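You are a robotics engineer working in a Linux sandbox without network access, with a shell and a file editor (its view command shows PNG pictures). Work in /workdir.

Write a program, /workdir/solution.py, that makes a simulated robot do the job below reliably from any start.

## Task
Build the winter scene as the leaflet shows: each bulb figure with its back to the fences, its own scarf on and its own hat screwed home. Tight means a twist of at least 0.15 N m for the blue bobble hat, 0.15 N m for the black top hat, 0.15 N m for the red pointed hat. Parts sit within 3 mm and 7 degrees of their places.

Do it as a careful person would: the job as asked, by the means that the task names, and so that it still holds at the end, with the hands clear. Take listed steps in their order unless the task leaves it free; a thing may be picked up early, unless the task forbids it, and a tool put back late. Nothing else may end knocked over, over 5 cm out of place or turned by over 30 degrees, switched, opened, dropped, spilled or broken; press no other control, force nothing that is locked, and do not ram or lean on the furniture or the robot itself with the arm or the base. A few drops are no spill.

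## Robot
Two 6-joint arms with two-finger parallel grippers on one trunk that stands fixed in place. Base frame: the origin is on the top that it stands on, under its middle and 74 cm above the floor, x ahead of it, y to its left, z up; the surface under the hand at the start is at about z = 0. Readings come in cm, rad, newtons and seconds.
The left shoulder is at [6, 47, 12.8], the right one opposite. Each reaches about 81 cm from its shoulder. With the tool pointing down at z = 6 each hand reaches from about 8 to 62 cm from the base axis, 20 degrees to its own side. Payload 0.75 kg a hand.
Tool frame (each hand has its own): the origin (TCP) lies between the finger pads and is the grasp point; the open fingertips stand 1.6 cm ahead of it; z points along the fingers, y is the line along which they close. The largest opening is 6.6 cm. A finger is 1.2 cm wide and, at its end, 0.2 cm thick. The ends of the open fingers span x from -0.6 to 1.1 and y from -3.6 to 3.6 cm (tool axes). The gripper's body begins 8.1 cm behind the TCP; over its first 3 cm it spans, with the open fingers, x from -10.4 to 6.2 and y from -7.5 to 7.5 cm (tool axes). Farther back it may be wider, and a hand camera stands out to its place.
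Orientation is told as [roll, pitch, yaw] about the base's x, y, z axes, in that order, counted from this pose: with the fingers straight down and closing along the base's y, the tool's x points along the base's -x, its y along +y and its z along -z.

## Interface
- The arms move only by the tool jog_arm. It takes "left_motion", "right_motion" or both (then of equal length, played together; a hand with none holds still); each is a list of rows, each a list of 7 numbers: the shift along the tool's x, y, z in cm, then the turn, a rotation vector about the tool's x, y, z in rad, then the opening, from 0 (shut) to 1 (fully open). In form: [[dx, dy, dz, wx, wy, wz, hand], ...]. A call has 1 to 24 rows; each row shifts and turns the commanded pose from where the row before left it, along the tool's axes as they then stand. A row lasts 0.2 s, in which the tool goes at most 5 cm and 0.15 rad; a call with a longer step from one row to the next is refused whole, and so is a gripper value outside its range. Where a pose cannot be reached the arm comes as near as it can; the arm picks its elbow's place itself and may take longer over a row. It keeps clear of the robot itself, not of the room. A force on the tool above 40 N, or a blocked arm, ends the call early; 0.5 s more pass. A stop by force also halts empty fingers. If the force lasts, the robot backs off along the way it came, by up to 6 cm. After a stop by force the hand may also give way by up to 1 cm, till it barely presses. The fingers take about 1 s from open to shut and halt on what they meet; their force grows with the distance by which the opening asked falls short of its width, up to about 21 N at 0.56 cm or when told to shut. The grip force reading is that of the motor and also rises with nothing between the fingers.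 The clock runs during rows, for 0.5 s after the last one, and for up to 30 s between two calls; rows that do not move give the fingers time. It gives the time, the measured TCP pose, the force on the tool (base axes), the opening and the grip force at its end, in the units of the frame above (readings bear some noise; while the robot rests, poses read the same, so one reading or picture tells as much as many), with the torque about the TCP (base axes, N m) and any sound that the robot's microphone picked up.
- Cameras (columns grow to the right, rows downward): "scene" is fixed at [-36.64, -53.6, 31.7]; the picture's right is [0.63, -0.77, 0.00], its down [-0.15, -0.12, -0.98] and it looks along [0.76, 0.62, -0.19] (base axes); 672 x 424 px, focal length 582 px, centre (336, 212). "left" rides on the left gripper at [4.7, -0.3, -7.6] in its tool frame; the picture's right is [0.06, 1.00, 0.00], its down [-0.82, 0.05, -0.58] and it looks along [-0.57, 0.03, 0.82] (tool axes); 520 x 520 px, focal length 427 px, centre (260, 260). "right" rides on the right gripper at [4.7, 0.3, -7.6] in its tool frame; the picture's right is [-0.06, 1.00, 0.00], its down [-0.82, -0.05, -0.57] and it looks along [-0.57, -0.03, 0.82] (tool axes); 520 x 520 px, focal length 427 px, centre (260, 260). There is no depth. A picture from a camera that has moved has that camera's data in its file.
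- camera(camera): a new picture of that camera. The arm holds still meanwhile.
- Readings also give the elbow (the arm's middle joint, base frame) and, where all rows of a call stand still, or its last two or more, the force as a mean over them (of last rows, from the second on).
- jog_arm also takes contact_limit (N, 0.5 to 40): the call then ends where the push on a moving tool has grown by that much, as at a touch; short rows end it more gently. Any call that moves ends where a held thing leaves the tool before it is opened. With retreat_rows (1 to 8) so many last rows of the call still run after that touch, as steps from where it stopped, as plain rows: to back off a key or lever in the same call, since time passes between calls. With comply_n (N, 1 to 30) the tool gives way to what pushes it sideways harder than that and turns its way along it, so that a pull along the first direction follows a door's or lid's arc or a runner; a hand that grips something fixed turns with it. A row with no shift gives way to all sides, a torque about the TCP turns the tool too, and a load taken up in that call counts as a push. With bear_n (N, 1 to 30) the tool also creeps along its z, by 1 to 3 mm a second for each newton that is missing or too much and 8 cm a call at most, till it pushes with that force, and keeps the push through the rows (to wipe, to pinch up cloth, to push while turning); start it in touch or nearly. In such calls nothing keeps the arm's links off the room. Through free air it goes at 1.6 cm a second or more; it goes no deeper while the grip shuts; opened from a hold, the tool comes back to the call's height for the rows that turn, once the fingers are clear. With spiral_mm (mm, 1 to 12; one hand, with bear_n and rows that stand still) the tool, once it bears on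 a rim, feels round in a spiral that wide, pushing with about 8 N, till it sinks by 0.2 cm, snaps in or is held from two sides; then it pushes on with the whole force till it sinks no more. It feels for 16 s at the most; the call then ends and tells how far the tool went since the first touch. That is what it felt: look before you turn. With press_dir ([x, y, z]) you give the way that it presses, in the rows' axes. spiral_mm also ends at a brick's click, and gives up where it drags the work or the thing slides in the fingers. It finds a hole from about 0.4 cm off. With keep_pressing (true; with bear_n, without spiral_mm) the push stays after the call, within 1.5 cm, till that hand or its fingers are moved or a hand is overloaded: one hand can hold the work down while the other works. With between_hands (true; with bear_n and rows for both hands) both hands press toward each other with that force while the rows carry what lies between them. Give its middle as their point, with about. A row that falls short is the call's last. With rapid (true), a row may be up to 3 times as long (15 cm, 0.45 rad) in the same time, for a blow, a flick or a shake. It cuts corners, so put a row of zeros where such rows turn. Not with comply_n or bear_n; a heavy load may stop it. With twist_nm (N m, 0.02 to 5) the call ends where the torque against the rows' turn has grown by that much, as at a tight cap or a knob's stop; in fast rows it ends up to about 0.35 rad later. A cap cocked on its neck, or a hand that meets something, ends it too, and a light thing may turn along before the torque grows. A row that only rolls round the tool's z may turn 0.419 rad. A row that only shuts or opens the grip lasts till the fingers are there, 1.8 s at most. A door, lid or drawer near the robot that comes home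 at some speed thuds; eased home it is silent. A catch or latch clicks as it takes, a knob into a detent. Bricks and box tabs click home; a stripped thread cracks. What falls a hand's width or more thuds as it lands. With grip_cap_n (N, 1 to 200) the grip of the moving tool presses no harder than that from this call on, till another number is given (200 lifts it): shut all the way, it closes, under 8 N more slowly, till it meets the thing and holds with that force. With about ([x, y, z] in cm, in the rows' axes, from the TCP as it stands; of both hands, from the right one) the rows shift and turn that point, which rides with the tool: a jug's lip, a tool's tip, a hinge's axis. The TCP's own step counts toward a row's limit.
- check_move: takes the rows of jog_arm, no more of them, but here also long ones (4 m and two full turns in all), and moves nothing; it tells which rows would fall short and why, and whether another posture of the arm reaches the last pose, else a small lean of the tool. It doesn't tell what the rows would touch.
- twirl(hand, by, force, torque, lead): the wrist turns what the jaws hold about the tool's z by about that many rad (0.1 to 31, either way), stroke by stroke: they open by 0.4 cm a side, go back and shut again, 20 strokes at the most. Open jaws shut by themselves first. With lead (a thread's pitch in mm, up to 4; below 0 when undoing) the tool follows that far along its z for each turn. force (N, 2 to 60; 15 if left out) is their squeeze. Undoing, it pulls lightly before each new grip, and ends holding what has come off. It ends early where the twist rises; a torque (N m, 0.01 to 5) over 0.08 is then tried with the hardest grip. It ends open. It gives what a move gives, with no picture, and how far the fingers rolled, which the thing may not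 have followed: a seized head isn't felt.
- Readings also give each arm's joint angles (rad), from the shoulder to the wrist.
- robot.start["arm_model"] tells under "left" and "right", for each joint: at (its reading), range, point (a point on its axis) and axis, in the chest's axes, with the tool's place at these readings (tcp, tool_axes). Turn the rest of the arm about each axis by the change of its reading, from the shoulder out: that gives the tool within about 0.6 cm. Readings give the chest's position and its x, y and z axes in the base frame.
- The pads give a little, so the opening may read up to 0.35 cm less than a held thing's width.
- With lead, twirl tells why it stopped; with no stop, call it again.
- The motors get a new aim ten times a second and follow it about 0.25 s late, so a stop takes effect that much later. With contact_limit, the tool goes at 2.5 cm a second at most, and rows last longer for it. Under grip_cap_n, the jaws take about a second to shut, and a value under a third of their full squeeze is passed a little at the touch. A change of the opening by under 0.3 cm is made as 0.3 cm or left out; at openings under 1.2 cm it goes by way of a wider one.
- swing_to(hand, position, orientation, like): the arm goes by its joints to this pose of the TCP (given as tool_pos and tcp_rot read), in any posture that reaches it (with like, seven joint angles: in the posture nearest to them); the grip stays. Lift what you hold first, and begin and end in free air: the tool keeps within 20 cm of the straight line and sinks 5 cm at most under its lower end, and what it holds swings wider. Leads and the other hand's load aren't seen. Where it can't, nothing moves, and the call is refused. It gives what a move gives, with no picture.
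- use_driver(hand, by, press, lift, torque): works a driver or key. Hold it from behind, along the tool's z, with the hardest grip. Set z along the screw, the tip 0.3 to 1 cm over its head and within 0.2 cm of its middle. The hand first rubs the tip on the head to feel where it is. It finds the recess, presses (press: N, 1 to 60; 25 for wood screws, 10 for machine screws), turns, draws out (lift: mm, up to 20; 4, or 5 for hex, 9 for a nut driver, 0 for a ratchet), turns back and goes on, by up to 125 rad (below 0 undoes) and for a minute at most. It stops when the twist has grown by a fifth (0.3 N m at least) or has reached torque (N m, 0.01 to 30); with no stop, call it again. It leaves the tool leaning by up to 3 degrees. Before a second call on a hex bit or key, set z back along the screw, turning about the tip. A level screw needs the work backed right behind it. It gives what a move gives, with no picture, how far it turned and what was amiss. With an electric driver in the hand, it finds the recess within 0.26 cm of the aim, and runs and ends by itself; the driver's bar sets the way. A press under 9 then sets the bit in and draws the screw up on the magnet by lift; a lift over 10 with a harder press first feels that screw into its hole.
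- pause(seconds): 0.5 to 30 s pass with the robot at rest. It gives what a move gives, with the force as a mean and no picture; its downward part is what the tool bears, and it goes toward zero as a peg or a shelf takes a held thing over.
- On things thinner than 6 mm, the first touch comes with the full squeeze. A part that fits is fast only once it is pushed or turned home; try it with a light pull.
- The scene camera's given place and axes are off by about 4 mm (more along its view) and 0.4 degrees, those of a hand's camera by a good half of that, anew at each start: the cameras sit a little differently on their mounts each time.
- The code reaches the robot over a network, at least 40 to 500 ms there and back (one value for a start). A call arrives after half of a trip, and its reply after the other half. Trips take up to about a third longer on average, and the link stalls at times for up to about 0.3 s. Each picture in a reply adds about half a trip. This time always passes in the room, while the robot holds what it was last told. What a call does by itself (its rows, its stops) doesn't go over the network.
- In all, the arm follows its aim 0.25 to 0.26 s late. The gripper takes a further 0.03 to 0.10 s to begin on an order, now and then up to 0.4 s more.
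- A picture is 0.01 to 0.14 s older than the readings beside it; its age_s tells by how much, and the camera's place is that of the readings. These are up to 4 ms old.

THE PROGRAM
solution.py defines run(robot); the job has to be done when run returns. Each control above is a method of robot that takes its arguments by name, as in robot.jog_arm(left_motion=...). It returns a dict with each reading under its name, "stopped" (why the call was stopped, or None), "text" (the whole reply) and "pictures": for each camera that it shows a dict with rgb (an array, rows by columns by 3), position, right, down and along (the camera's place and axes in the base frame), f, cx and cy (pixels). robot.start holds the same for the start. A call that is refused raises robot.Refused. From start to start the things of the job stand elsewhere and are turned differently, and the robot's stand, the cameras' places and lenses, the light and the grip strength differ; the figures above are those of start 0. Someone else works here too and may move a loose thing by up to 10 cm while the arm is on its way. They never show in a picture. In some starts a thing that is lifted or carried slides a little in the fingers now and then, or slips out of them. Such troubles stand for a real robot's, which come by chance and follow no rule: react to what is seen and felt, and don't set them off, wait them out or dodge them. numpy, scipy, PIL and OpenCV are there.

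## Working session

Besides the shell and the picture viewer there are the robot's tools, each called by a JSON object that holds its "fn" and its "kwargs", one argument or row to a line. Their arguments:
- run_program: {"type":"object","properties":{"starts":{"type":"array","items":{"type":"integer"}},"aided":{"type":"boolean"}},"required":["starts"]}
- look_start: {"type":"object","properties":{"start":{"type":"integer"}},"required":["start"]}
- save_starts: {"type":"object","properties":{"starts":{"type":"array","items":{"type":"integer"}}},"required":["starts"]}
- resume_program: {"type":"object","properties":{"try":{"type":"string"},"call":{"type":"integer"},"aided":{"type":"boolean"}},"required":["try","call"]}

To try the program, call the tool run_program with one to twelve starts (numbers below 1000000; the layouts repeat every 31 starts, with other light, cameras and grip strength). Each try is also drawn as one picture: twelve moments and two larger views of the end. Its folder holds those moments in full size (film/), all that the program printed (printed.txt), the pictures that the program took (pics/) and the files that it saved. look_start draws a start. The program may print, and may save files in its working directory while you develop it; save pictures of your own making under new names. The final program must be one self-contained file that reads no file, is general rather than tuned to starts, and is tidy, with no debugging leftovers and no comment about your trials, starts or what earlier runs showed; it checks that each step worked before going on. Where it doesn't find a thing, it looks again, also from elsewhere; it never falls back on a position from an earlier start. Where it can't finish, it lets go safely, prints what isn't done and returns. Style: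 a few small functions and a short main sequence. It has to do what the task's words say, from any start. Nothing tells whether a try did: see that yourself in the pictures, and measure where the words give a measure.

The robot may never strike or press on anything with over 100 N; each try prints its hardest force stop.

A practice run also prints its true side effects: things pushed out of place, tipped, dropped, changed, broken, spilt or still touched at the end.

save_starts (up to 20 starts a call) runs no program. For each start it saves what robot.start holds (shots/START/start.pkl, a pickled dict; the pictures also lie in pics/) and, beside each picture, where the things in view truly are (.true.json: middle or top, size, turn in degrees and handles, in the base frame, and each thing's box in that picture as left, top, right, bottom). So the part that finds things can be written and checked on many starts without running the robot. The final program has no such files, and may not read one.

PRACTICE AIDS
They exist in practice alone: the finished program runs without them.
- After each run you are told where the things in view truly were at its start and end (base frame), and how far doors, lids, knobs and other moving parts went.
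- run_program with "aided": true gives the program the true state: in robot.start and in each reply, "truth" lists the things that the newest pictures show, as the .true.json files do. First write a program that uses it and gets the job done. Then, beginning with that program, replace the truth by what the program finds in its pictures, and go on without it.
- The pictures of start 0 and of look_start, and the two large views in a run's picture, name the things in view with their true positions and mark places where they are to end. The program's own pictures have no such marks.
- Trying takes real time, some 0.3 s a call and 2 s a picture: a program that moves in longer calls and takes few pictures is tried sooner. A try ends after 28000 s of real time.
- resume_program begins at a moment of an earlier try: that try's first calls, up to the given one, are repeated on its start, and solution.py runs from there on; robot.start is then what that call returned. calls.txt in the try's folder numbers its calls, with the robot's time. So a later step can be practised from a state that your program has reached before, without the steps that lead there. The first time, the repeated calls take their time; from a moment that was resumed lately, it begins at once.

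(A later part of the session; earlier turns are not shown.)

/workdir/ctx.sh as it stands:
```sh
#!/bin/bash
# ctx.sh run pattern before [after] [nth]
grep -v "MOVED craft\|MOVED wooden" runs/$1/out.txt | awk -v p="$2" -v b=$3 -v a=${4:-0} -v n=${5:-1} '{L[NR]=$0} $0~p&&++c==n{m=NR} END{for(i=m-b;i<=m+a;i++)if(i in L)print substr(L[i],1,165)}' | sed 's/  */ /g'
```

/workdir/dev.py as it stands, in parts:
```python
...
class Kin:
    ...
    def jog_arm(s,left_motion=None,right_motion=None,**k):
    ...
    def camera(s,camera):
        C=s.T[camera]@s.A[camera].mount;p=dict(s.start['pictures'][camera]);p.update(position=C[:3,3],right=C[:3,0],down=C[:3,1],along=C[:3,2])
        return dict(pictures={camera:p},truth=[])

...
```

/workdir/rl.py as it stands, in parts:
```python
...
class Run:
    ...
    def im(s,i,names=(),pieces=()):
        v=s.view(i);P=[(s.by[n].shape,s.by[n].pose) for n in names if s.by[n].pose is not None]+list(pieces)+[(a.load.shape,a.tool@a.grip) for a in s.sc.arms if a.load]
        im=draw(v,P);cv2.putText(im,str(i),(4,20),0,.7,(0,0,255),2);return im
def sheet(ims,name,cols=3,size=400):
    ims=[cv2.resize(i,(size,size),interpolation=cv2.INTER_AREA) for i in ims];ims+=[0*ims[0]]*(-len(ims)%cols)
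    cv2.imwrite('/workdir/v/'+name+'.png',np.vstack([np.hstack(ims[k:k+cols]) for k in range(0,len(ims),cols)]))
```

```bash
cd /workdir && cat > _t.py <<'E'
from rl import *
R=Run('062_start74')
sheet([R.im(i,['elf','pointed hat']) for i in (126,128,129,130,131,132)],'a',3,430)
for i in (130,131,132):
    l=R.log[i];print(i,l['t'],l['side'],{k:v for k,v in l['read'].items() if 'right' in k})
E
python3 _t.py
```

```text
130 None right {'right_tool_pos': [25.82, 7.78, 14.41], 'right_tcp_rot': [0.045, 1.054, -1.002], 'right_force': [-0.1, 0.0, 1.8], 'right_mean force': [0.25, -0.43, 1.8], 'right_ft_torque': [-0.07, 0.02, -0.01], 'right_grip_width': 3.33, 'right_grip_force': 29.7, 'right_joint angles': [0.949, 0.555, 0.0, 1.389, 1.178, 1.025, 1.4], 'right_elbow': [18.09, -30.01, 35.2]}
131 None left {'right_tool_pos': [27.47, 5.44, 14.11], 'right_tcp_rot': [0.087, 1.095, -0.963], 'right_force': [6.0, 7.7, -3.1], 'right_mean force': [5.88, 7.77, -2.24], 'right_ft_torque': [0.02, 0.07, -0.13], 'right_grip_width': 5.15, 'right_grip_force': 0.0, 'right_joint angles': [0.885, 0.532, 0.0, 1.464, 1.246, 1.063, 1.276], 'right_elbow': [18.89, -31.2, 35.6]}
132 None left {'right_tool_pos': [27.49, 5.37, 14.16], 'right_tcp_rot': [0.089, 1.094, -0.962], 'right_force': [3.1, 4.8, -2.4], 'right_mean force': [3.04, 4.39, -2.23], 'right_ft_torque': [0.0, 0.04, -0.12], 'right_grip_width': 5.15, 'right_grip_force': 0.0, 'right_joint angles': [0.885, 0.531, 0.0, 1.466, 1.244, 1.065, 1.274], 'right_elbow': [18.9, -31.31, 35.71]}
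```

View /workdir/v/a.png

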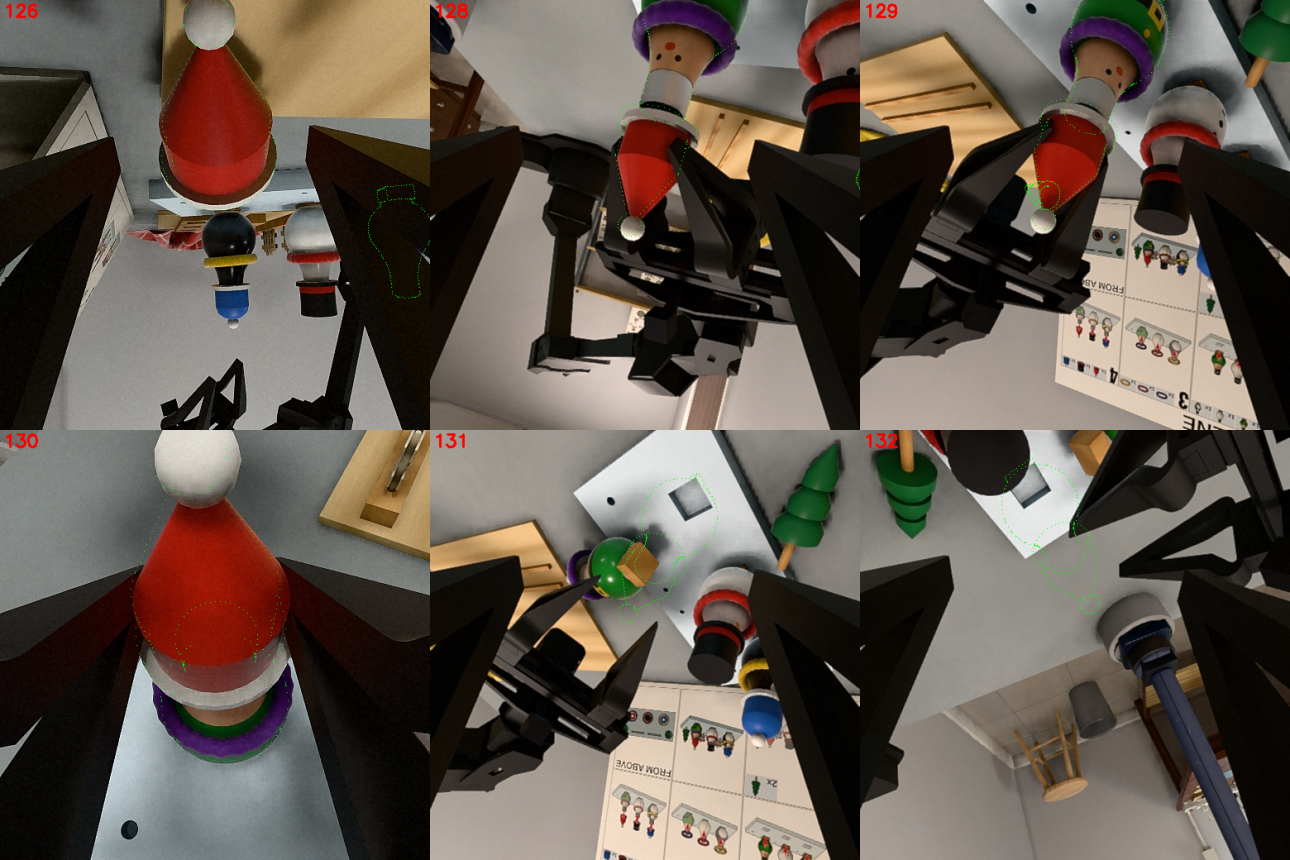

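```bash
cd /workdir && cat > solution.py <<'E'
def run(robot):
    def show(tag,r):
        c=robot.camera(camera='right');robot.camera(camera='left')
        print(tag,r['right_grip_width'],r['right_tool_pos'],r['right_tcp_rot'],r['right_force'],r['right_ft_torque'],[(t['name'][:5],t['centre'],t['yaw'],t['tilt']) for t in c['truth'] if any(w in t['name'] for w in('elf','pointed'))])
    show('start',robot.start)
    for k in range(4):
        r=robot.jog_arm(right_motion=[[0,0,-0.7,0,0,0,5.15/6.6]]);show(k,r)
E
```

```text
(no output)
```

{"fn": "resume_program", "kwargs": {
  "try": "062_start74",
  "call": 714,
  "aided": true
}}

```text
start 74: the program ran to its end; ended at 1377 s after 14 calls; force stops 0; side effects: none; picture: runs/063_start74/film.png
truly, at the start (base frame, cm): pale blue plaque middle [34.6, 8.1, 0.9], turned -164.0 degrees; penguin bulb middle [44.0, 37.5, 6.6], turned -90.0 degrees; yellow scarf ring middle [31.0, -30.3, 2.0], turned 90.0 degrees; snowman bulb middle [44.0, 30.0, 6.6], turned 0.0 degrees; red scarf ring middle [31.0, -14.7, 2.0], turned 90.0 degrees; elf bulb middle [44.0, 45.0, 6.6], turned -90.0 degrees; purple scarf ring middle [31.0, -22.5, 2.0], turned 90.0 degrees; wooden fir tree middle [36.6, 33.2, 5.7], turned 118.0 degrees; wooden fir tree middle [28.2, 17.3, 1.8], turned -93.0 degrees; craft stick fence middle [28.0, 31.5, 4.0], turned -90.0 degrees; blue bobble hat middle [51.4, -29.4, 2.8], turned -7.0 degrees; black top hat middle [41.3, -22.7, 2.5], turned 138.0 degrees; red pointed hat middle [48.4, -15.2, 2.2], turned 14.0 degrees; hat board middle [37.0, -22.5, 0.8], turned -90.0 degrees; figure board middle [37.0, 37.5, 1.2], turned -90.0 degrees; winter scene leaflet middle [62.7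, 8.3, 13.3], turned -91.0 degrees
truly, at the end (base frame, cm): pale blue plaque middle [34.6, 8.1, 0.9], turned -165.0 degrees; penguin bulb middle [42.5, 13.2, 6.5], turned -167.0 degrees; yellow scarf ring middle [42.5, 13.2, 7.4], turned 49.0 degrees; snowman bulb middle [33.8, 10.8, 6.5], turned -165.0 degrees; red scarf ring middle [33.7, 10.8, 7.4], turned 92.0 degrees; elf bulb middle [25.1, 8.5, 6.5], turned -165.0 degrees; purple scarf ring middle [25.2, 8.4, 7.4], turned 102.0 degrees; wooden fir tree middle [36.6, 33.2, 5.7], turned 118.0 degrees; craft stick fence middle [27.9, 43.5, 4.0], turned -90.0 degrees; wooden fir tree middle [28.2, 17.3, 1.8], turned -93.0 degrees; craft stick fence middle [28.0, 31.5, 4.0], turned -90.0 degrees; blue bobble hat middle [42.5, 13.2, 12.4], turned 79.0 degrees; black top hat middle [33.8, 10.8, 11.8], turned 41.0 degrees; red pointed hat middle [25.1, 8.5, 13.9], turned -163.0 degrees; hat board middle [37.0, -22.5, 0.8], turned -90.0 degrees; figure board middle [37.0, 37.5, 1.2], turned -90.0 degrees
start 5.15 [25.79, 8.21, 12.71] [0.101, 1.095, -0.955] [-2.0, -3.3, -0.8] [-0.04, 0.12, -0.11] [('elf b', [25.5, 8.7, 6.8], -165.0, 5), ('red p', [26.1, 9.1, 14.2], -163.0, 5)]
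0 5.15 [25.84, 8.06, 12.69] [0.098, 1.094, -0.953] [5.0, 6.9, -1.4] [-0.01, 0.1, -0.12] [('elf b', [25.6, 8.7, 6.7], -165.0, 5), ('red p', [26.1, 8.9, 14.1], -163.0, 5)]
1 5.15 [26.28, 7.44, 12.75] [0.087, 1.095, -0.963] [5.5, 8.5, -2.0] [0.02, 0.1, -0.13] [('elf b', [25.3, 8.6, 6.5], -165.0, 2), ('red p', [25.6, 8.6, 13.9], -163.0, 2)]
2 5.15 [26.67, 6.96, 13.12] [0.087, 1.095, -0.963] [6.3, 8.5, -2.6] [0.02, 0.09, -0.16] [('elf b', [25.1, 8.5, 6.5], -165.0, 0), ('red p', [25.2, 8.5, 13.9], -163.0, 0)]
3 5.15 [26.98, 6.44, 13.38] [0.087, 1.095, -0.963] [5.6, 7.9, -2.7] [0.02, 0.06, -0.17] [('elf b', [25.1, 8.5, 6.5], -165.0, 0), ('red p', [25.1, 8.5, 13.9], -163.0, 0)]
```

```bash
cd /workdir && ls runs/063_start74/pics | head -30; cat > _t.py <<'E'
from rl import *
import glob
F=sorted(glob.glob('runs/063_start74/pics/*.png'))
F=[f for f in F if 'scene' not in f][-10:]
print(F)
sheet([cv2.imread(f) for f in F[:6]],'a',3,430)
E
python3 _t.py; cat src/c_models.py
```

```text
772_right.json
772_right.png
773_left.json
773_left.png
775_right.json
775_right.png
776_left.json
776_left.png
778_right.json
778_right.png
779_left.json
779_left.png
781_right.json
781_right.png
782_left.json
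782_left.png
784_right.json
784_right.png
785_left.json
785_left.png
['runs/063_start74/pics/772_right.png', 'runs/063_start74/pics/773_left.png', 'runs/063_start74/pics/775_right.png', 'runs/063_start74/pics/776_left.png', 'runs/063_start74/pics/778_right.png', 'runs/063_start74/pics/779_left.png', 'runs/063_start74/pics/781_right.png', 'runs/063_start74/pics/782_left.png', 'runs/063_start74/pics/784_right.png', 'runs/063_start74/pics/785_left.png']


def finger(side):
    tip = grid((-0.12, 0.82), (0, 0.12), (1.6,))
    root = grid((-3.3, 2.4), (0.3, 2.6), (-4.3, -8))
    return Block(np.r_[tip, root] * [1, side, 1])


FINGERS = [Shape(finger(side), spacing=0.6) for side in (-1, 1)]
HAND = Shape(box(2.8, 7.5, (-10.3, -8)), box((2.8, 6.3), 1.4, (-10, -7.2)), box((-10.6, -2.8), 2.6, (-14, -9.3)),
             box(2.8, 3.2, (-23, -10.3)), spacing=1.2)
LIMB = Shape(Lathe([(0, -3, "black"), (3.8, -2, "black"), (3.8, 32, "black"), (0, 33.5, "black")]), spacing=3)
TRUNK = Shape(Lathe([(0, 0, "mirror"), (6, 0, "mirror"), (6, 12, "blue"), (3, 14, "blue"), (3, 40, "blue"), (0, 40, "blue")]),
              spacing=3)
ARM_BASE = Shape(Lathe([(r, z, "black") for r, z in ((0, 0), (11.5, 0), (11.5, 2), (7, 2), (7, 14), (0, 14))]),
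                 box((-19, 0), 6, (0, 7)), spacing=3)


def hand_pieces(tool, width):
    """The hand's shapes with their poses."""
    return [(HAND, tool)] + [(shape, tool @ shift(y=side * width / 2)) for shape, side in zip(FINGERS, (-1, 1))]


def arc(radius, z, first, last, paint, count=6):
    """A stretch of a ball's profile, between two latitudes in degrees."""
    return [(radius * np.cos(a), z + radius * np.sin(a), paint) for a in np.linspace(first, last, count) * DEG]


FACINGS = np.arange(-180, 180, 2) * DEG


def log_colour(paint):
    darkest, lightest, red, blue, _ = PAINTS[paint]
    return (darkest + lightest) / 2 + np.array([red, 0, blue]) - (red + blue) / 3


def bulb(body, waist, face, *patches):
    """A figure that faces its own -y; its patches of paint are (z, half height, half angle, paint).

    For each patch it has a mark: points all round the figure at that height, the half angle, and the change of colour.
    """
    ball = arc(3.0, 4.4, -60, -7, body, 7)[:-1] + [(2.98, 4.05, waist)] + arc(3.0, 4.4, 7.6, 28, body, 4)
    neck = [(2.18, 6.5, body), (1.92, 7.0, face), (1.52, 8.0, face), (1.33, 8.9, face)]
    cap = [(1.27, 9.3, "mirror"), (1.27, 11.1, "black"), (0.85, 11.38, "black"), (0, 11.48, "black")]
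    shape = Shape(Lathe([(0, 1.4, "white"), (1.45, 1.4, "white")] + ball + neck + cap), box(1.35, 1.35, (0, 1.4), "brown", True))
    heights, radii = np.array([(z, r) for r, z, _ in ball + neck + cap]).T
    around = np.arctan2(shape.points[:, 0], -shape.points[:, 1])
    for z, tall, wide, paint in patches:
        shape.paints[np.hypot((shape.points[:, 2] - z) / tall, around / (wide * DEG)) < 0.9] = PAINT[paint]
        levels = z + tall * np.array([-0.35, 0, 0.35])
        belt = np.stack(np.broadcast_arrays(*np.multiply.outer([np.sin(FACINGS), -np.cos(FACINGS)], np.interp(levels, heights, radii)),
                                            levels), -1)
        shape.marks.append((belt, wide * DEG, log_colour(paint) - log_colour(body if z < 7 else face)))
    return shape


def tree():
    profile = [(0, 0, "brown"), (0.3, 0, "brown"), (0.385, 0.1, "brown"), (0.385, 2.8, "leaf")]
    for r, z in ((1.97, 2.8), (1.97, 3.9), (1.1, 5), (1.55, 5), (1.55, 5.9), (0.75, 7.1), (1.17, 7.1), (1.15, 7.95), (0, 9.8)):
        profile.append((r, z, "leaf"))
    return Shape(Lathe(profile), spacing=0.4)


def fence():
    post = [(r, z, "stick") for r, z in ((0, 0), (0.15, 0), (0.235, 0.1), (0.235, 5.6), (0.15, 5.7), (0, 5.7))]
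    picket = np.r_[grid((-0.5, 0.5), (-0.22, 0.22), (1.65, 5.7)), grid((0,), (-0.22, 0.22), (6.4,))]
    rails = [box(3.9, y, z, "stick") for y in ((-0.4, -0.22), (0.22, 0.4)) for z in ((2.2, 3.1), (4.3, 5.2))]
    return Shape(*rails, *(Lathe(post, x) for x in (-3, 3)), *(Block(picket + [x, 0, 0], "stick") for x in (-1.6, 0, 1.6)),
                 spacing=0.4)


def scarf(paint):
    section = (2.2, 0), (2.7, 0), (2.84, 0.25), (2.84, 0.75), (2.7, 1), (2.2, 1), (2.08, 0.75), (2.08, 0.25), (2.2, 0)
    return Shape(Lathe([(r, z, paint) for r, z in section]), spacing=0.4)


def hat(brim, body, crown):
    inside = [(0, 2.1, body), (1.37, 2.1, body), (1.37, 0.3, brim), (1.5, 0, brim)]
    return Shape(Lathe(inside + [(2.1, 0, brim), (2.1, 0.4, brim)] + crown), spacing=0.4)


def board(*rails):
    return Shape(box(12, 13, (0, 0.8), "wood"), *(box(11, y, (0.8, z), "wood") for y, z in rails), spacing=1.5)


PENGUIN = bulb("black", "black", "black", (4.4, 2.1, 46, "white"), (8.35, 0.95, 49, "white"))
SNOWMAN = bulb("white", "white", "white", *((z, 0.22, 5, "black") for z in (4.05, 5.05, 6.0)), (8.3, 0.2, 11, "brown"))
ELF = bulb("green", "black", "skin", *((z, 0.15, 8, "yellow") for z in (3.95, 4.9, 5.75)), (8.12, 0.2, 11, "red"))
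TREE, FENCE = tree(), fence()
BOBBLE_HAT = hat("white", "blue", [(1.7, 0.4, "blue"), (1.7, 2.35, "blue"), (1.5, 2.9, "blue"), (0.9, 3.35, "blue")]
                 + arc(0.55, 4.0, -60, 90, "white"))
TOP_HAT = hat("black", "black", [(1.72, 0.4, "red"), (1.72, 1.1, "black"), (1.72, 3.43, "black"), (0, 3.43, "black")])
POINTED_HAT = hat("white", "red", [(1.72, 0.4, "red"), (1.72, 2.3, "red")] + arc(0.57, 5.6, -60, 90, "white"))
FIGURE_BOARD = board(((4.5, 9.5), 2.3), ((-3.2, -0.8), 2.3), ((-10.2, -7.8), 2.3))
HAT_BOARD = board(((-7.8, -7.0), 1.5), ((-5.0, -4.2), 1.5))
LEAFLET = Shape(Block(np.r_[grid((-22, 22), (-9.6, 9.6), (0,)), grid((-22, 22), (-2, 2), (26.5,))]), spacing=5)
WALLS = Shape(box(60, (65.5, 80), (0, 70)), box((36, 50), 80, (0, 70)), spacing=20)  # from midway between the boards
UNSEEN = Shape(box((15, 70), 70, (0, 13)), box((48, 80), 70, (0, 30)), box((66, 80), 70, (0, 70)), box(80, (62, 80), (0, 70)),
               spacing=20)
```

View /workdir/v/a.png

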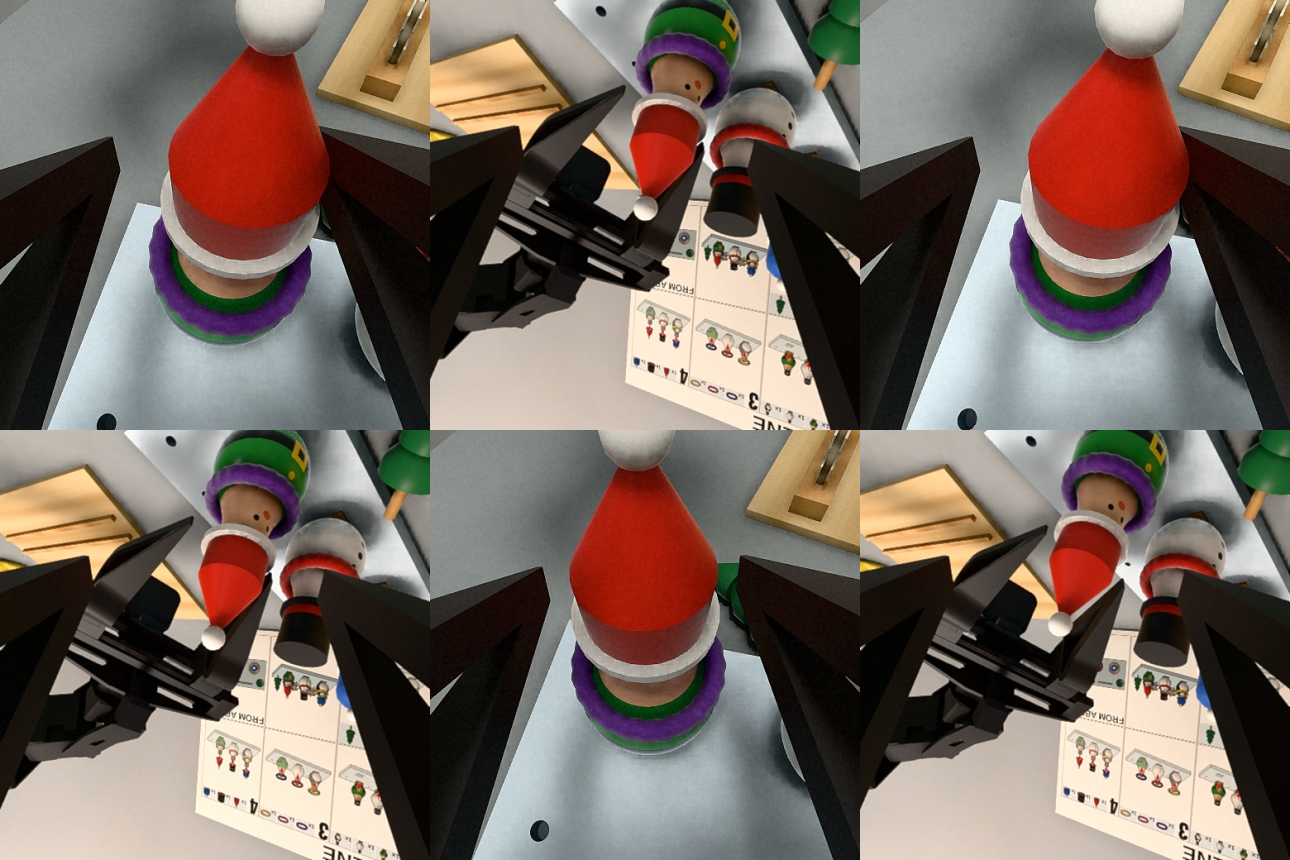

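```bash
cd /workdir && cat > _t.py <<'E'
from rl import *
a=cv2.imread('runs/063_start74/pics/772_right.png')[120:400,240:520];b=cv2.imread('runs/063_start74/pics/773_left.png')[80:300,200:420]
g=lambda a:(255*(a/255.)**.5).astype('uint8')
sheet([g(a),g(b)],'a',2,640)
E
python3 _t.py
```

```text
(no output)
```

View /workdir/v/a.png

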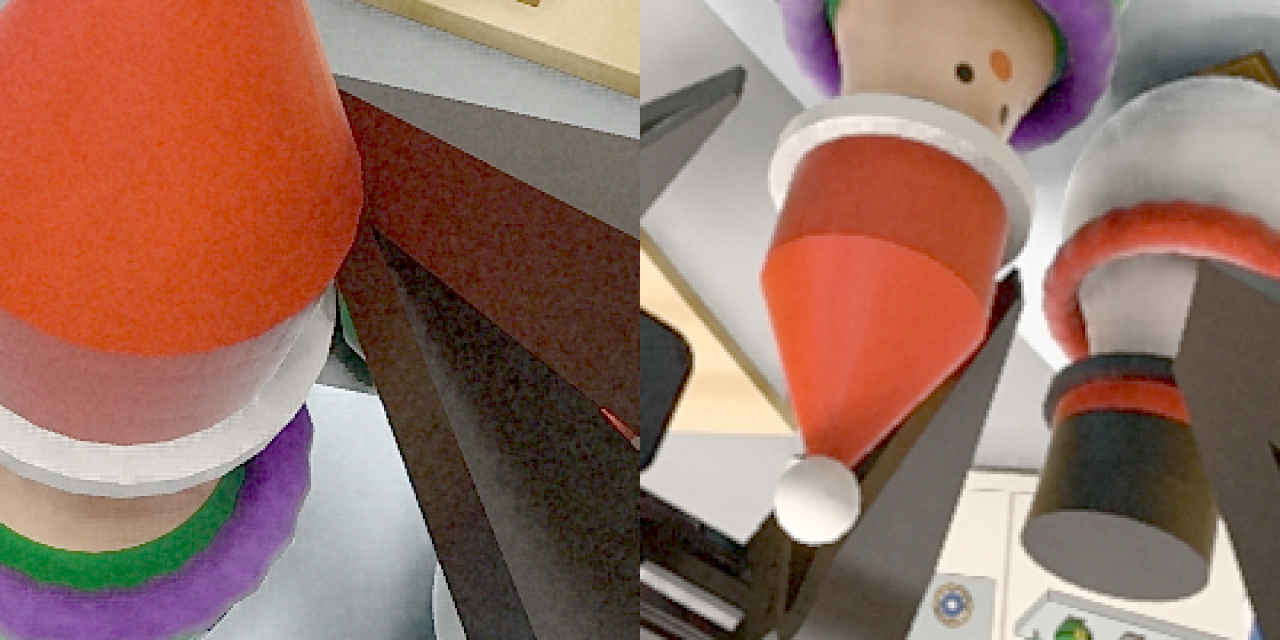

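```bash
cd /workdir && ./ctx.sh 062_start64 "retrieve" 24 4; echo; ./ctx.sh 062_start69 "held thing left" 14 16; echo; ./ctx.sh 062_start68 "have missed" 8 6
```

```text
 2027 plan left p0 @[0. 0. 7.7] in
 2034 last 174 m0.63(l0.33 s0.57 n77) [-0. 0.11 0.01] Terr[-0.32 0.16 -0.02] tilt 0/0
 2040 grasp left 2.25 [-0.05 0. 0. ]
 2045 plaque 175 None
 2081 base s0.93 n69 d[0.04 0.02 0. ] t0.0 y0.2
 2081 load [177, 178, 179] s0.69 n248 d[ 0.12 -0.16 0.18] t1.7 y-0.0 Tmm[-1. 0.7 0.3] tilt 1/1
 2094 lineup 13s d[ 0. -0.02 0.01] t0.3 y0.0
 2105 home d[ 0.04 -0.02 0.01] t0.9 y-0.1 [ 5.3 -7.2 5.9] 2.24
 2109 == right tree 2 cpu259 real1580 mem416 call1019
 2120 near [180, 181] m0.97(l0.37 s0.60 n170) Terr[-0.05 0.22 -0.16] tilt 0/0 | d[-0.07 -0.04 -0.16] t0.0 y0.0
 2120 review
 2130 plaque 182 None
 2142 plaque 183 None
 2150 plaque 184 m0.26(l0.00 s0.76 n51)
 2150 plaque moved d[-0.04 -1.09 0. ] t0.0 y-0.3 Terr[ 0.24 -1.05 -0. ] tilt 0/0
 2176 near bobble hat [185, 186, 187, 188] m1.21(l0.55 s0.66 n205) Terr[-0.05 -0.02 0.06] tilt 0/0 | d[-0.77 0.76 0.12] t0.0 y3.7
 2176 near top hat [185, 186, 187, 188] m1.26(l0.45 s0.81 n199) Terr[-0.06 0.01 -0.02] tilt 0/0 | d[0.02 1.12 0. ] t0.0 y1.4
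 2176 near pointed hat [185, 186, 187, 188] m1.34(l0.58 s0.75 n219) Terr[-0.03 0.1 -0.13] tilt 0/0 | d[ 1.13 0.03 -0.07] t0.0 y6.9
 2176 near left fence [185, 186, 187, 188] m0.95(l0.30 s0.65 n754) Terr[-0.06 -0.02 0.05] tilt 0/0 yaw0 | d[0. 1.02 0.05] t0.0 y0.3
 2176 near right fence [185, 186, 187, 188] m0.79(l0.15 s0.64 n393) Terr[-0.11 -0.04 0. ] tilt 0/0 yaw-0 | d[-0.02 1.03 0. ] t0.0 y0.1
 2176 near left tree [185, 186, 187, 188] m0.98(l0.29 s0.69 n235) Terr[-0.03 -0.06 0.08] tilt 1/0 | d[0.33 1.07 0.08] t0.6 y-0.0
 2176 near right tree [185, 186, 187, 188] m1.06(l0.38 s0.68 n196) Terr[-0.09 0.02 0.01] tilt 0/0 | d[-0.5 -0.91 0.01] t0.0 y2.4
 2176 == bobble hat 4 cpu283 real1646 mem416 call1042
 2198 near [189, 190] m1.02(l0.55 s0.58 n121) Terr[-0.05 -0.02 0.02] tilt 0/0 | d[-0.77 0.76 0.08] t0.0 y1.9
 2198 retrieve
 2206 near [191, 192] m-0.01(l-0.19 s0.39 n67) Terr[ 0.05 -0.8 -0.15] tilt 0/0 yaw13 | d[-0.08 0.3 -0.09] t0.0 y10.8
 2206 find penguin [191, 192] m0.17(l-0.03 s0.41 n73) Terr[-0.46 -0.15 -3.07] tilt 107/0 yaw-44
 2211 near [191, 192, 193] m0.41(l-0.14 s0.62 n132) face Terr[ 0.13 -0.23 0.21] tilt 7/0 yaw-1 | d[-0.21 1.48 0.31] t7.3 y-2.3
 2211 find penguin [191, 192, 193] m0.01(l-0.13 s0.24 n88) Terr[-0.45 1.15 -3.15] tilt 106/0 yaw78

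 1492 near [130, 131] m1.23(l0.48 s0.75 n198) Terr[-0.22 -0. -0.01] tilt 109/109 
 1492 plan right p60 @[0. 0. 1.6] in
 1506 last 132 m0.55(l0.28 s0.57 n71) [ 0. -0. -0.01] Terr[-0.22 -0. -0.01] tilt 109/109
 1513 grasp right 3.4 [-0.02 0. -0.14]
 1538 base s0.77 n101 d[-0.05 -0.03 0.02] t0.0 y-0.0
 1538 load [134, 135, 136] s0.60 n158 d[ 0.22 0.07 -0.13] t1.2 y-0.0 Tmm[ 0.1 -0.1 -0.7] tilt 1/1
 1556 lineup 18s d[-0.06 -0.08 -0.08] t0.2 y0.1
 1570 home d[-0.13 0.17 -0.08] t0.6 y-0.2 [-3.5 -3.9 6.4] 3.37
 1574 == pointed hat 2 cpu154 real1127 mem417 call745
 1582 near [137, 138] m1.16(l0.50 s0.66 n169) Terr[-0.11 0.01 -0.07] tilt 0/0 | d[ 0.05 -0.04 -0.01] t0.0 y1.5
 1594 last 139 m0.66(l0.28 s0.70 n80) [ 0.04 -0. -0.01] Terr[-0.07 0.06 -0.07] tilt 0/0
 1700 turned 0.83 of 1.92 -> 12.3 right True [' w3.33 tq0.08', '! w3.33 tq-0.08']
 1719 turned 0.44 of 0.45 -> 12.7 right False ['! w3.33 tq-0.08', ' w3.33 tq0.37']
 1732 turned 0.08 of 1.92 -> 12.8 right True [' w3.33 tq0.37', '! w3.33 tq-0.08']
 1744 !! stopped in row 15 (right hand): the held thing left the tool; [] [(array([ 1.03, 0.7 , 0.85, -0.05, 1.58, -0.64]), array([34., -1., 13.]), array([-2.1
 1750 turned 0.27 of 0.45 -> 13.1 right False ['! w3.33 tq-0.08', '! w0.00 tq-0.02']
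 1754 ease True [-0.12 -0.36 -0.53]
Trying again: the fingers have missed the pointed hat.
 1770 review
 1775 !!MOVED snowman bulb [34.8, 7.8, 6.5] -96.0 0 -> [34.6, 8.1, 6.5] -98.0 0
 1775 !!MOVED red scarf ring [34.8, 7.8, 7.4] 89.0 0 -> [34.6, 8.1, 7.4] 88.0 0
 1775 !!MOVED elf bulb [34.3, -1.2, 6.5] -93.0 0 -> [33.6, 0.1, 6.6] -96.0 11
 1775 !!MOVED purple scarf ring [34.3, -1.1, 7.4] -77.0 1 -> [33.5, 0.3, 7.6] -74.0 13
 1775 !!MOVED black top hat [34.8, 7.8, 11.8] -34.0 0 -> [34.6, 8.1, 11.8] -36.0 0
 1775 plaque moved d[-0.2 -0.27 0. ] t0.0 y-1.8 Terr[-0.06 0.01 0. ] tilt 0/0
 1794 near bobble hat [141, 142, 143, 144] m1.29(l0.58 s0.71 n222) Terr[0.1 0.06 0. ] tilt 0/0 | d[-0.03 0.02 0.07] t0.0 y-0.0
 1794 near top hat [141, 142, 143, 144] m1.19(l0.42 s0.77 n207) Terr[-0.04 -0.05 -0.05] tilt 0/0 | d[ 0.05 0.01 -0.03] t0.0 y-1.4
 1794 near pointed hat [141, 142, 143, 144] m1.36(l0.57 s0.79 n154) Terr[ 0.01 -0.07 0.05] tilt 10/11 | d[-1.3 0.86 0.15] t10.2 y0.8
 1794 == pointed hat 3 cpu160 real1242 mem417 call843
 1803 near [145, 146] m0.65(l0.40 s0.43 n88) Terr[-0. -0.23 0.01] tilt 0/11 | d[-1.65 1.03 0.06] t0.0 y6.5
 1806 near [145, 146, 147] m1.24(l0.56 s0.68 n215) Terr[-0.03 0.01 -0.04] tilt 10/11 | d[-1.37 0.92 0.06] t10.0 y6.4

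 1797 base s0.56 n77 d[-0.11 -0.22 0.02] t0.1 y0.0
 1797 load [145, 146, 147] s0.61 n179 d[-0.06 0.13 -0.33] t0.8 y0.0 Tmm[0.9 0.6 0.6] tilt 1/1
 1809 lineup 12s d[-0.04 -0.03 0.18] t0.2 y0.3
 1826 home d[ 0.05 -0.19 -0.02] t0.6 y0.0 [-1.5 -2.4 6.5] 3.31
 1830 == pointed hat 3 cpu163 real1259 mem416 call815
 1842 near [148, 149] m1.15(l0.47 s0.69 n181) Terr[-0.12 0.04 -0.06] tilt 0/0 | d[ 0.11 -0.15 -0.03] t0.3 y3.6
 1858 last 150 m0.71(l0.29 s0.72 n86) [0.11 0.11 0.04] Terr[-0.08 -0.04 0.01] tilt 0/0
 1880 ease True [ 0.2 -0.16 -0.71]
Trying again: the fingers have missed the pointed hat.
 1893 review
 1916 near bobble hat [152, 153, 154, 155] m1.24(l0.58 s0.65 n233) Terr[ 0.05 -0.14 0.01] tilt 0/0 | d[0.01 0.01 0.04] t0.0 y0.5
 1916 near top hat [152, 153, 154, 155] m1.34(l0.54 s0.80 n279) Terr[-0.06 -0. -0.01] tilt 0/0 | d[-0.04 -0.03 -0.02] t0.0 y1.3
 1916 near pointed hat [152, 153, 154, 155] m1.34(l0.55 s0.79 n282) Terr[-0.02 0.06 -0.1 ] tilt 0/0 | d[-0.06 0.05 -0.08] t0.0 y2.4
 1916 == pointed hat 4 cpu168 real1299 mem416 call854
 1927 near [156, 157] m1.20(l0.48 s0.72 n187) Terr[-0.04 0.03 -0.03] tilt 0/0 | d[-0.07 0.08 -0.02] t0.0 y-0.0
```

```bash
cd /workdir && for r in runs/046_* runs/062_* ; do echo "-- $r"; grep "turned\|== .*hat" $r/out.txt | grep -B1 turned | grep -v "^--" | sed 's/cpu.*//; s/  */ /g' | cut -c1-110; done | head -230
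```

```text
-- runs/046_start41
 1274 == bobble hat 2 
 1394 turned 0.75 of 1.92 -> 12.2 left True [' w3.32 tq0.12', '! w3.33 tq-0.10']
 1408 turned 0.40 of 0.45 -> 12.6 left True ['! w3.33 tq-0.10', '! w3.33 tq0.09']
 1512 == top hat 2 
 1632 turned 0.95 of 1.92 -> 12.4 left True [' w3.45 tq0.14', '! w3.37 tq0.01']
 1645 turned 0.24 of 0.45 -> 12.7 left True ['! w3.37 tq0.01', '! w3.32 tq0.06']
 1725 == pointed hat 2 
 1838 turned 0.72 of 1.92 -> 12.2 left True [' w3.33 tq0.12', '! w3.33 tq-0.11']
 1854 turned 0.35 of 0.45 -> 12.5 left True ['! w3.33 tq-0.11', '! w3.33 tq0.02']
-- runs/046_start42
 1131 == bobble hat 2 
 1264 turned 0.92 of 1.92 -> 12.4 left True [' w3.48 tq0.10', '! w3.48 tq-0.04']
 1281 turned 0.31 of 0.45 -> 12.7 left True ['! w3.48 tq-0.04', '! w3.36 tq-0.09']
-- runs/046_start49
 997 == bobble hat 2 
 1114 turned 1.04 of 1.92 -> 12.5 right True [' w3.50 tq0.10', '! w3.50 tq-0.09']
 1126 turned 0.23 of 0.45 -> 12.7 right True ['! w3.50 tq-0.09', '! w3.33 tq-0.06']
 1226 == top hat 2 
 1363 turned 0.90 of 1.92 -> 12.4 left True [' w3.47 tq0.11', '! w3.47 tq-0.06']
 1378 turned 0.29 of 0.45 -> 12.7 left True ['! w3.47 tq-0.06', '! w3.33 tq-0.07']
 1572 == pointed hat 3 
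 1699 turned 1.14 of 1.92 -> 12.6 left True [' w3.36 tq0.16', '! w3.33 tq-0.06']
 1714 turned 0.32 of 0.45 -> 12.9 left True ['! w3.33 tq-0.06', '! w3.36 tq0.06']
-- runs/046_start52
 903 == bobble hat 2 
 1025 turned 0.75 of 1.92 -> 12.2 left True [' w3.33 tq0.17', '! w3.34 tq-0.08']
 1041 turned 0.42 of 0.45 -> 12.6 left True ['! w3.34 tq-0.08', '! w3.34 tq-0.12']
 1141 == top hat 2 
 1266 turned 0.97 of 1.92 -> 12.4 left True [' w3.33 tq0.16', '! w3.34 tq-0.10']
 1280 turned 0.44 of 0.45 -> 12.9 left False ['! w3.34 tq-0.10', ' w3.34 tq0.12']
 1288 turned 0.10 of 1.92 -> 13.0 left True [' w3.34 tq0.12', '! w3.45 tq-0.06']
 1297 turned 0.08 of 0.45 -> 13.0 left True ['! w3.45 tq-0.06', '! w3.35 tq0.10']
 1385 == pointed hat 2 
 1502 turned 0.85 of 1.92 -> 12.3 left True [' w3.34 tq0.12', '! w3.34 tq-0.09']
 1516 turned 0.44 of 0.45 -> 12.8 left False ['! w3.34 tq-0.09', ' w3.34 tq0.40']
 1526 turned 0.43 of 1.92 -> 13.2 left True [' w3.34 tq0.40', '! w3.33 tq-0.09']
 1534 turned 0.06 of 0.45 -> 13.2 left True ['! w3.33 tq-0.09', '! w3.47 tq0.09']
-- runs/046_start56
 820 == bobble hat 2 
 931 turned 0.96 of 1.92 -> 12.4 left True [' w3.48 tq0.12', '! w3.46 tq-0.09']
 946 turned 0.38 of 0.45 -> 12.8 left True ['! w3.46 tq-0.09', '! w3.33 tq0.11']
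 1034 == top hat 2 
 1148 turned 0.85 of 1.92 -> 12.3 left True [' w3.33 tq0.14', '! w3.33 tq-0.06']
 1162 turned 0.30 of 0.45 -> 12.6 left True ['! w3.33 tq-0.06', '! w3.33 tq-0.07']
 1243 == pointed hat 2 
 1353 turned 0.72 of 1.92 -> 12.1 left True [' w3.31 tq0.17', '! w3.33 tq-0.10']
 1367 turned 0.28 of 0.45 -> 12.4 left True ['! w3.33 tq-0.10', '! w3.31 tq-0.07']
-- runs/046_start58
 1379 == bobble hat 2 
 1517 turned 0.83 of 1.92 -> 12.3 left True [' w3.35 tq0.13', '! w3.35 tq-0.05']
 1531 turned 0.22 of 0.45 -> 12.5 left True ['! w3.35 tq-0.05', '! w3.33 tq0.10']
 1636 == top hat 2 
 1766 turned 0.86 of 1.92 -> 12.3 left True [' w3.43 tq0.12', '! w3.33 tq-0.08']
 1783 turned 0.43 of 0.45 -> 12.8 left False ['! w3.33 tq-0.08', ' w3.33 tq0.35']
 1792 turned 0.05 of 1.92 -> 12.8 left True [' w3.33 tq0.35', '! w3.47 tq-0.13']
 1802 turned 0.03 of 0.45 -> 12.8 left True ['! w3.47 tq-0.13', '! w3.37 tq-0.02']
 1908 == pointed hat 2 
 2045 turned 0.88 of 1.92 -> 12.4 right True [' w3.35 tq0.10', '! w3.35 tq-0.10']
 2062 turned 0.43 of 0.45 -> 12.8 right False ['! w3.35 tq-0.10', ' w3.35 tq0.38']
 2072 turned 0.03 of 1.92 -> 12.8 right True [' w3.35 tq0.38', '! w3.50 tq-0.11']
 2082 turned 0.08 of 0.45 -> 12.9 right True ['! w3.50 tq-0.11', '! w3.44 tq0.12']
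-- runs/046_start59
 1084 == bobble hat 2 
 1210 turned 0.88 of 1.92 -> 12.4 left True [' w3.32 tq0.10', '! w3.32 tq-0.08']
 1224 turned 0.32 of 0.45 -> 12.7 left True ['! w3.32 tq-0.08', '! w3.32 tq0.05']
 1323 == top hat 2 
 1454 turned 1.30 of 1.92 -> 12.8 left True [' w3.32 tq0.12', '! w3.32 tq-0.06']
 1584 == pointed hat 2 
 1700 turned 1.09 of 1.92 -> 12.6 left True [' w3.48 tq0.11', '! w3.48 tq-0.07']
 1714 turned 0.25 of 0.45 -> 12.8 left True ['! w3.48 tq-0.07', '! w3.32 tq-0.02']
 1727 == top hat 3 
 1758 turned 0.09 of 1.92 -> 12.9 left True ['! w3.32 tq-0.02', '! w3.32 tq-0.10']
 1772 turned 0.23 of 0.45 -> 13.1 left True ['! w3.32 tq-0.10', '! w3.32 tq-0.05']
-- runs/046_start60
 917 == bobble hat 2 
 1047 turned 0.94 of 1.92 -> 12.4 left True [' w3.33 tq0.18', '! w3.33 tq-0.11']
 1063 turned 0.43 of 0.45 -> 12.8 left False ['! w3.33 tq-0.11', ' w3.33 tq0.40']
 1071 turned 0.07 of 1.92 -> 12.9 left True [' w3.33 tq0.40', '! w3.48 tq-0.09']
 1080 turned 0.06 of 0.45 -> 13.0 left True ['! w3.48 tq-0.09', '! w3.48 tq0.11']
 1168 == top hat 2 
 1297 turned 1.15 of 1.92 -> 12.6 left True [' w3.33 tq0.18', '! w3.37 tq-0.11']
 1308 turned 0.15 of 0.45 -> 12.8 left True ['! w3.37 tq-0.11', '! w3.40 tq0.03']
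 1402 == pointed hat 2 
 1521 turned 0.98 of 1.92 -> 12.4 left True [' w3.33 tq0.14', '! w3.33 tq-0.06']
 1537 turned 0.44 of 0.45 -> 12.9 left False ['! w3.33 tq-0.06', ' w3.33 tq0.36']
 1545 turned 0.03 of 1.92 -> 12.9 left True [' w3.33 tq0.36', '! w3.48 tq-0.08']
 1553 turned 0.06 of 0.45 -> 13.0 left True ['! w3.48 tq-0.08', '! w3.48 tq-0.08']
-- runs/062_start62
 993 == bobble hat 2 
 1119 turned 1.03 of 1.92 -> 12.5 left True [' w3.48 tq0.12', '! w3.48 tq-0.08']
 1134 turned 0.26 of 0.45 -> 12.8 left True ['! w3.48 tq-0.08', '! w3.34 tq-0.10']
 1234 == top hat 2 
 1355 turned 0.88 of 1.92 -> 12.3 left True [' w3.36 tq0.13', '! w3.36 tq-0.04']
 1374 turned 0.43 of 0.45 -> 12.8 left False ['! w3.36 tq-0.04', ' w3.36 tq0.33']
 1384 turned 0.06 of 1.92 -> 12.8 left True [' w3.36 tq0.33', '! w3.48 tq-0.18']
 1402 turned 0.41 of 0.45 -> 13.3 left True ['! w3.48 tq-0.18', '! w3.34 tq0.10']
 1518 == pointed hat 2 
 1638 turned 0.86 of 1.92 -> 12.3 left True [' w3.34 tq0.09', '! w3.36 tq-0.04']
 1656 turned 0.35 of 0.45 -> 12.7 left True ['! w3.36 tq-0.04', '! w3.36 tq0.02']
-- runs/062_start63
 1031 == bobble hat 2 
 1164 turned 0.81 of 1.92 -> 12.3 left True [' w3.35 tq0.15', '! w3.35 tq-0.09']
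 1185 turned 0.43 of 0.45 -> 12.7 left False ['! w3.35 tq-0.09', ' w3.34 tq0.41']
 1197 turned 0.04 of 1.92 -> 12.7 left True [' w3.34 tq0.41', '! w3.49 tq-0.16']
 1210 turned 0.08 of 0.45 -> 12.8 left True ['! w3.49 tq-0.16', '! w3.48 tq-0.11']
 1308 == top hat 2 
 1444 turned 1.17 of 1.92 -> 12.6 left True [' w3.35 tq0.16', '! w3.34 tq-0.07']
 1458 turned 0.13 of 0.45 -> 12.7 left True ['! w3.34 tq-0.07', '! w3.39 tq-0.04']
 1554 == pointed hat 2 
 1688 turned 1.05 of 1.92 -> 12.5 left True [' w3.48 tq0.15', '! w3.48 tq-0.05']
 1707 turned 0.36 of 0.45 -> 12.9 left True ['! w3.48 tq-0.05', '! w3.33 tq0.15']
-- runs/062_start64
 972 == bobble hat 2 
 1098 turned 1.29 of 1.92 -> 12.8 right True [' w3.33 tq0.11', '! w3.33 tq-0.05']
 1114 turned 0.30 of 0.45 -> 13.0 right True ['! w3.33 tq-0.05', '! w3.33 tq-0.05']
 1210 == top hat 2 
 1331 turned 0.94 of 1.92 -> 12.4 right True [' w3.33 tq0.16', '! w3.33 tq-0.08']
 1346 turned 0.16 of 0.45 -> 12.6 right True ['! w3.33 tq-0.08', '! w3.49 tq0.09']
 1430 == pointed hat 2 
 1558 turned 0.76 of 1.92 -> 12.2 right True [' w3.33 tq0.11', '! w3.35 tq-0.03']
 1580 turned 0.44 of 0.45 -> 12.7 right False ['! w3.35 tq-0.03', ' w3.32 tq0.34']
 1590 turned 0.03 of 1.92 -> 12.7 right True [' w3.32 tq0.34', '! w3.47 tq-0.10']
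 1602 turned 0.05 of 0.45 -> 12.8 right True ['! w3.47 tq-0.10', '! w3.46 tq-0.02']
-- runs/062_start65
 935 == bobble hat 2 
 1062 turned 0.83 of 1.92 -> 12.3 left True [' w3.36 tq0.14', '! w3.36 tq-0.07']
 1080 turned 0.36 of 0.45 -> 12.6 left True ['! w3.36 tq-0.07', '! w3.33 tq0.01']
 1179 == top hat 2 
 1296 turned 1.15 of 1.92 -> 12.6 left True [' w3.36 tq0.12', '! w3.36 tq-0.07']
 1310 turned 0.15 of 0.45 -> 12.8 left True ['! w3.36 tq-0.07', '! w3.39 tq-0.04']
 1401 == pointed hat 2 
 1520 turned 0.89 of 1.92 -> 12.4 left True [' w3.43 tq0.16', '! w3.39 tq-0.07']
 1535 turned 0.27 of 0.45 -> 12.6 left True ['! w3.39 tq-0.07', '! w3.36 tq-0.07']
-- runs/062_start67
 882 == bobble hat 2 
 1004 turned 0.89 of 1.92 -> 12.4 left True [' w3.31 tq0.15', '! w3.31 tq-0.12']
 1023 turned 0.43 of 0.45 -> 12.8 left False ['! w3.31 tq-0.12', ' w3.35 tq0.36']
 1035 turned 0.05 of 1.92 -> 12.8 left True [' w3.35 tq0.36', '! w3.43 tq-0.10']
 1046 turned 0.05 of 0.45 -> 12.9 left True ['! w3.43 tq-0.10', '! w3.39 tq0.03']
 1134 == top hat 2 
 1255 turned 0.91 of 1.92 -> 12.3 left True [' w3.31 tq0.11', '! w3.31 tq-0.09']
 1273 turned 0.45 of 0.45 -> 12.8 left False ['! w3.31 tq-0.09', ' w3.35 tq0.14']
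 1284 turned 0.04 of 1.92 -> 12.8 left True [' w3.35 tq0.14', '! w3.35 tq-0.10']
 1296 turned 0.05 of 0.45 -> 12.9 left True ['! w3.35 tq-0.10', '! w3.35 tq0.09']
 1392 == pointed hat 2 
 1518 turned 0.81 of 1.92 -> 12.3 left True [' w3.35 tq0.20', '! w3.35 tq-0.08']
 1536 turned 0.36 of 0.45 -> 12.7 left True ['! w3.35 tq-0.08', '! w3.35 tq-0.01']
-- runs/062_start68
 1243 == bobble hat 2 
 1381 turned 0.94 of 1.92 -> 12.4 right True [' w3.31 tq0.13', '! w3.31 tq-0.10']
 1397 turned 0.14 of 0.45 -> 12.5 right True ['! w3.31 tq-0.10', '! w3.49 tq0.03']
 1505 == top hat 2 
 1638 turned 1.00 of 1.92 -> 12.5 right True [' w3.31 tq0.14', '! w3.35 tq-0.12']
 1654 turned 0.21 of 0.45 -> 12.7 right True ['! w3.35 tq-0.12', '! w3.46 tq0.01']
 1916 == pointed hat 4 
 2037 turned 0.88 of 1.92 -> 12.4 right True [' w3.38 tq0.11', '! w3.42 tq-0.08']
 2055 turned 0.32 of 0.45 -> 12.7 right True ['! w3.42 tq-0.08', '! w3.31 tq-0.01']
-- runs/062_start69
 1043 == bobble hat 2 
 1181 turned 1.18 of 1.92 -> 12.6 left True [' w3.33 tq0.13', '! w3.33 tq-0.08']
 1200 turned 0.25 of 0.45 -> 12.9 left True ['! w3.33 tq-0.08', '! w3.37 tq0.13']
 1295 == top hat 2 
 1426 turned 1.05 of 1.92 -> 12.5 left True [' w3.33 tq0.14', '! w3.33 tq-0.09']
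 1444 turned 0.44 of 0.45 -> 13.0 left False ['! w3.33 tq-0.09', ' w3.30 tq0.25']
 1456 turned 0.04 of 1.92 -> 13.0 left True [' w3.30 tq0.25', '! w3.37 tq-0.08']
 1468 turned 0.02 of 0.45 -> 13.0 left True ['! w3.37 tq-0.08', '! w3.33 tq0.03']
 1574 == pointed hat 2 
 1700 turned 0.83 of 1.92 -> 12.3 right True [' w3.33 tq0.08', '! w3.33 tq-0.08']
 1719 turned 0.44 of 0.45 -> 12.7 right False ['! w3.33 tq-0.08', ' w3.33 tq0.37']
 1732 turned 0.08 of 1.92 -> 12.8 right True [' w3.33 tq0.37', '! w3.33 tq-0.08']
 1750 turned 0.27 of 0.45 -> 13.1 right False ['! w3.33 tq-0.08', '! w0.00 tq-0.02']
 1985 == pointed hat 4 
 2014 turned 0.24 of 1.92 -> 13.3 left True ['! w0.00 tq-0.02', '! w3.33 tq-0.05']
 2032 turned 0.35 of 0.45 -> 13.7 left True ['! w3.33 tq-0.05', '! w3.33 tq0.02']
-- runs/062_start74
 914 == bobble hat 2 
 1037 turned 1.31 of 1.92 -> 12.8 left True [' w3.33 tq0.12', '! w3.33 tq-0.09']
 1050 turned 0.07 of 0.45 -> 12.9 left True ['! w3.33 tq-0.09', '! w3.33 tq0.05']
 1127 == top hat 2 
 1244 turned 0.91 of 1.92 -> 12.4 left True [' w3.33 tq0.11', '! w3.33 tq-0.07']
 1263 turned 0.43 of 0.45 -> 12.8 left False ['! w3.33 tq-0.07', ' w3.33 tq0.33']
 1273 turned 0.02 of 1.92 -> 12.8 left True [' w3.33 tq0.33', '! w3.44 tq-0.13']
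 1286 turned 0.14 of 0.45 -> 13.0 left True ['! w3.44 tq-0.13', '! w3.44 tq0.08']
```

```bash
cd /workdir && cat > exp/peek.py <<'E'
def run(robot):
    def show(tag,r):
        c=robot.camera(camera='right')
        print(tag,r['right_grip_width'],r['right_tool_pos'],r['right_force'],[(t['centre'],t['tilt']) for t in c['truth'] if any(w in t['name'] for w in('pointed',))])
    def jog(w,n=1,d=(0,0,0,0,0,0),**k):
        r=robot.jog_arm(right_motion=[[*d,w/6.6]]*n,**k);show((w,n,d),r)
    show('start',robot.start)
    for step in PLAN:jog(*step)
E
(cat exp/peek.py; echo "PLAN=[(3.7,),(4.0,),(4.4,),(4.8,),(5.15,),(5.7,),(6.6,)]") > solution.py
```

```text
(no output)
```

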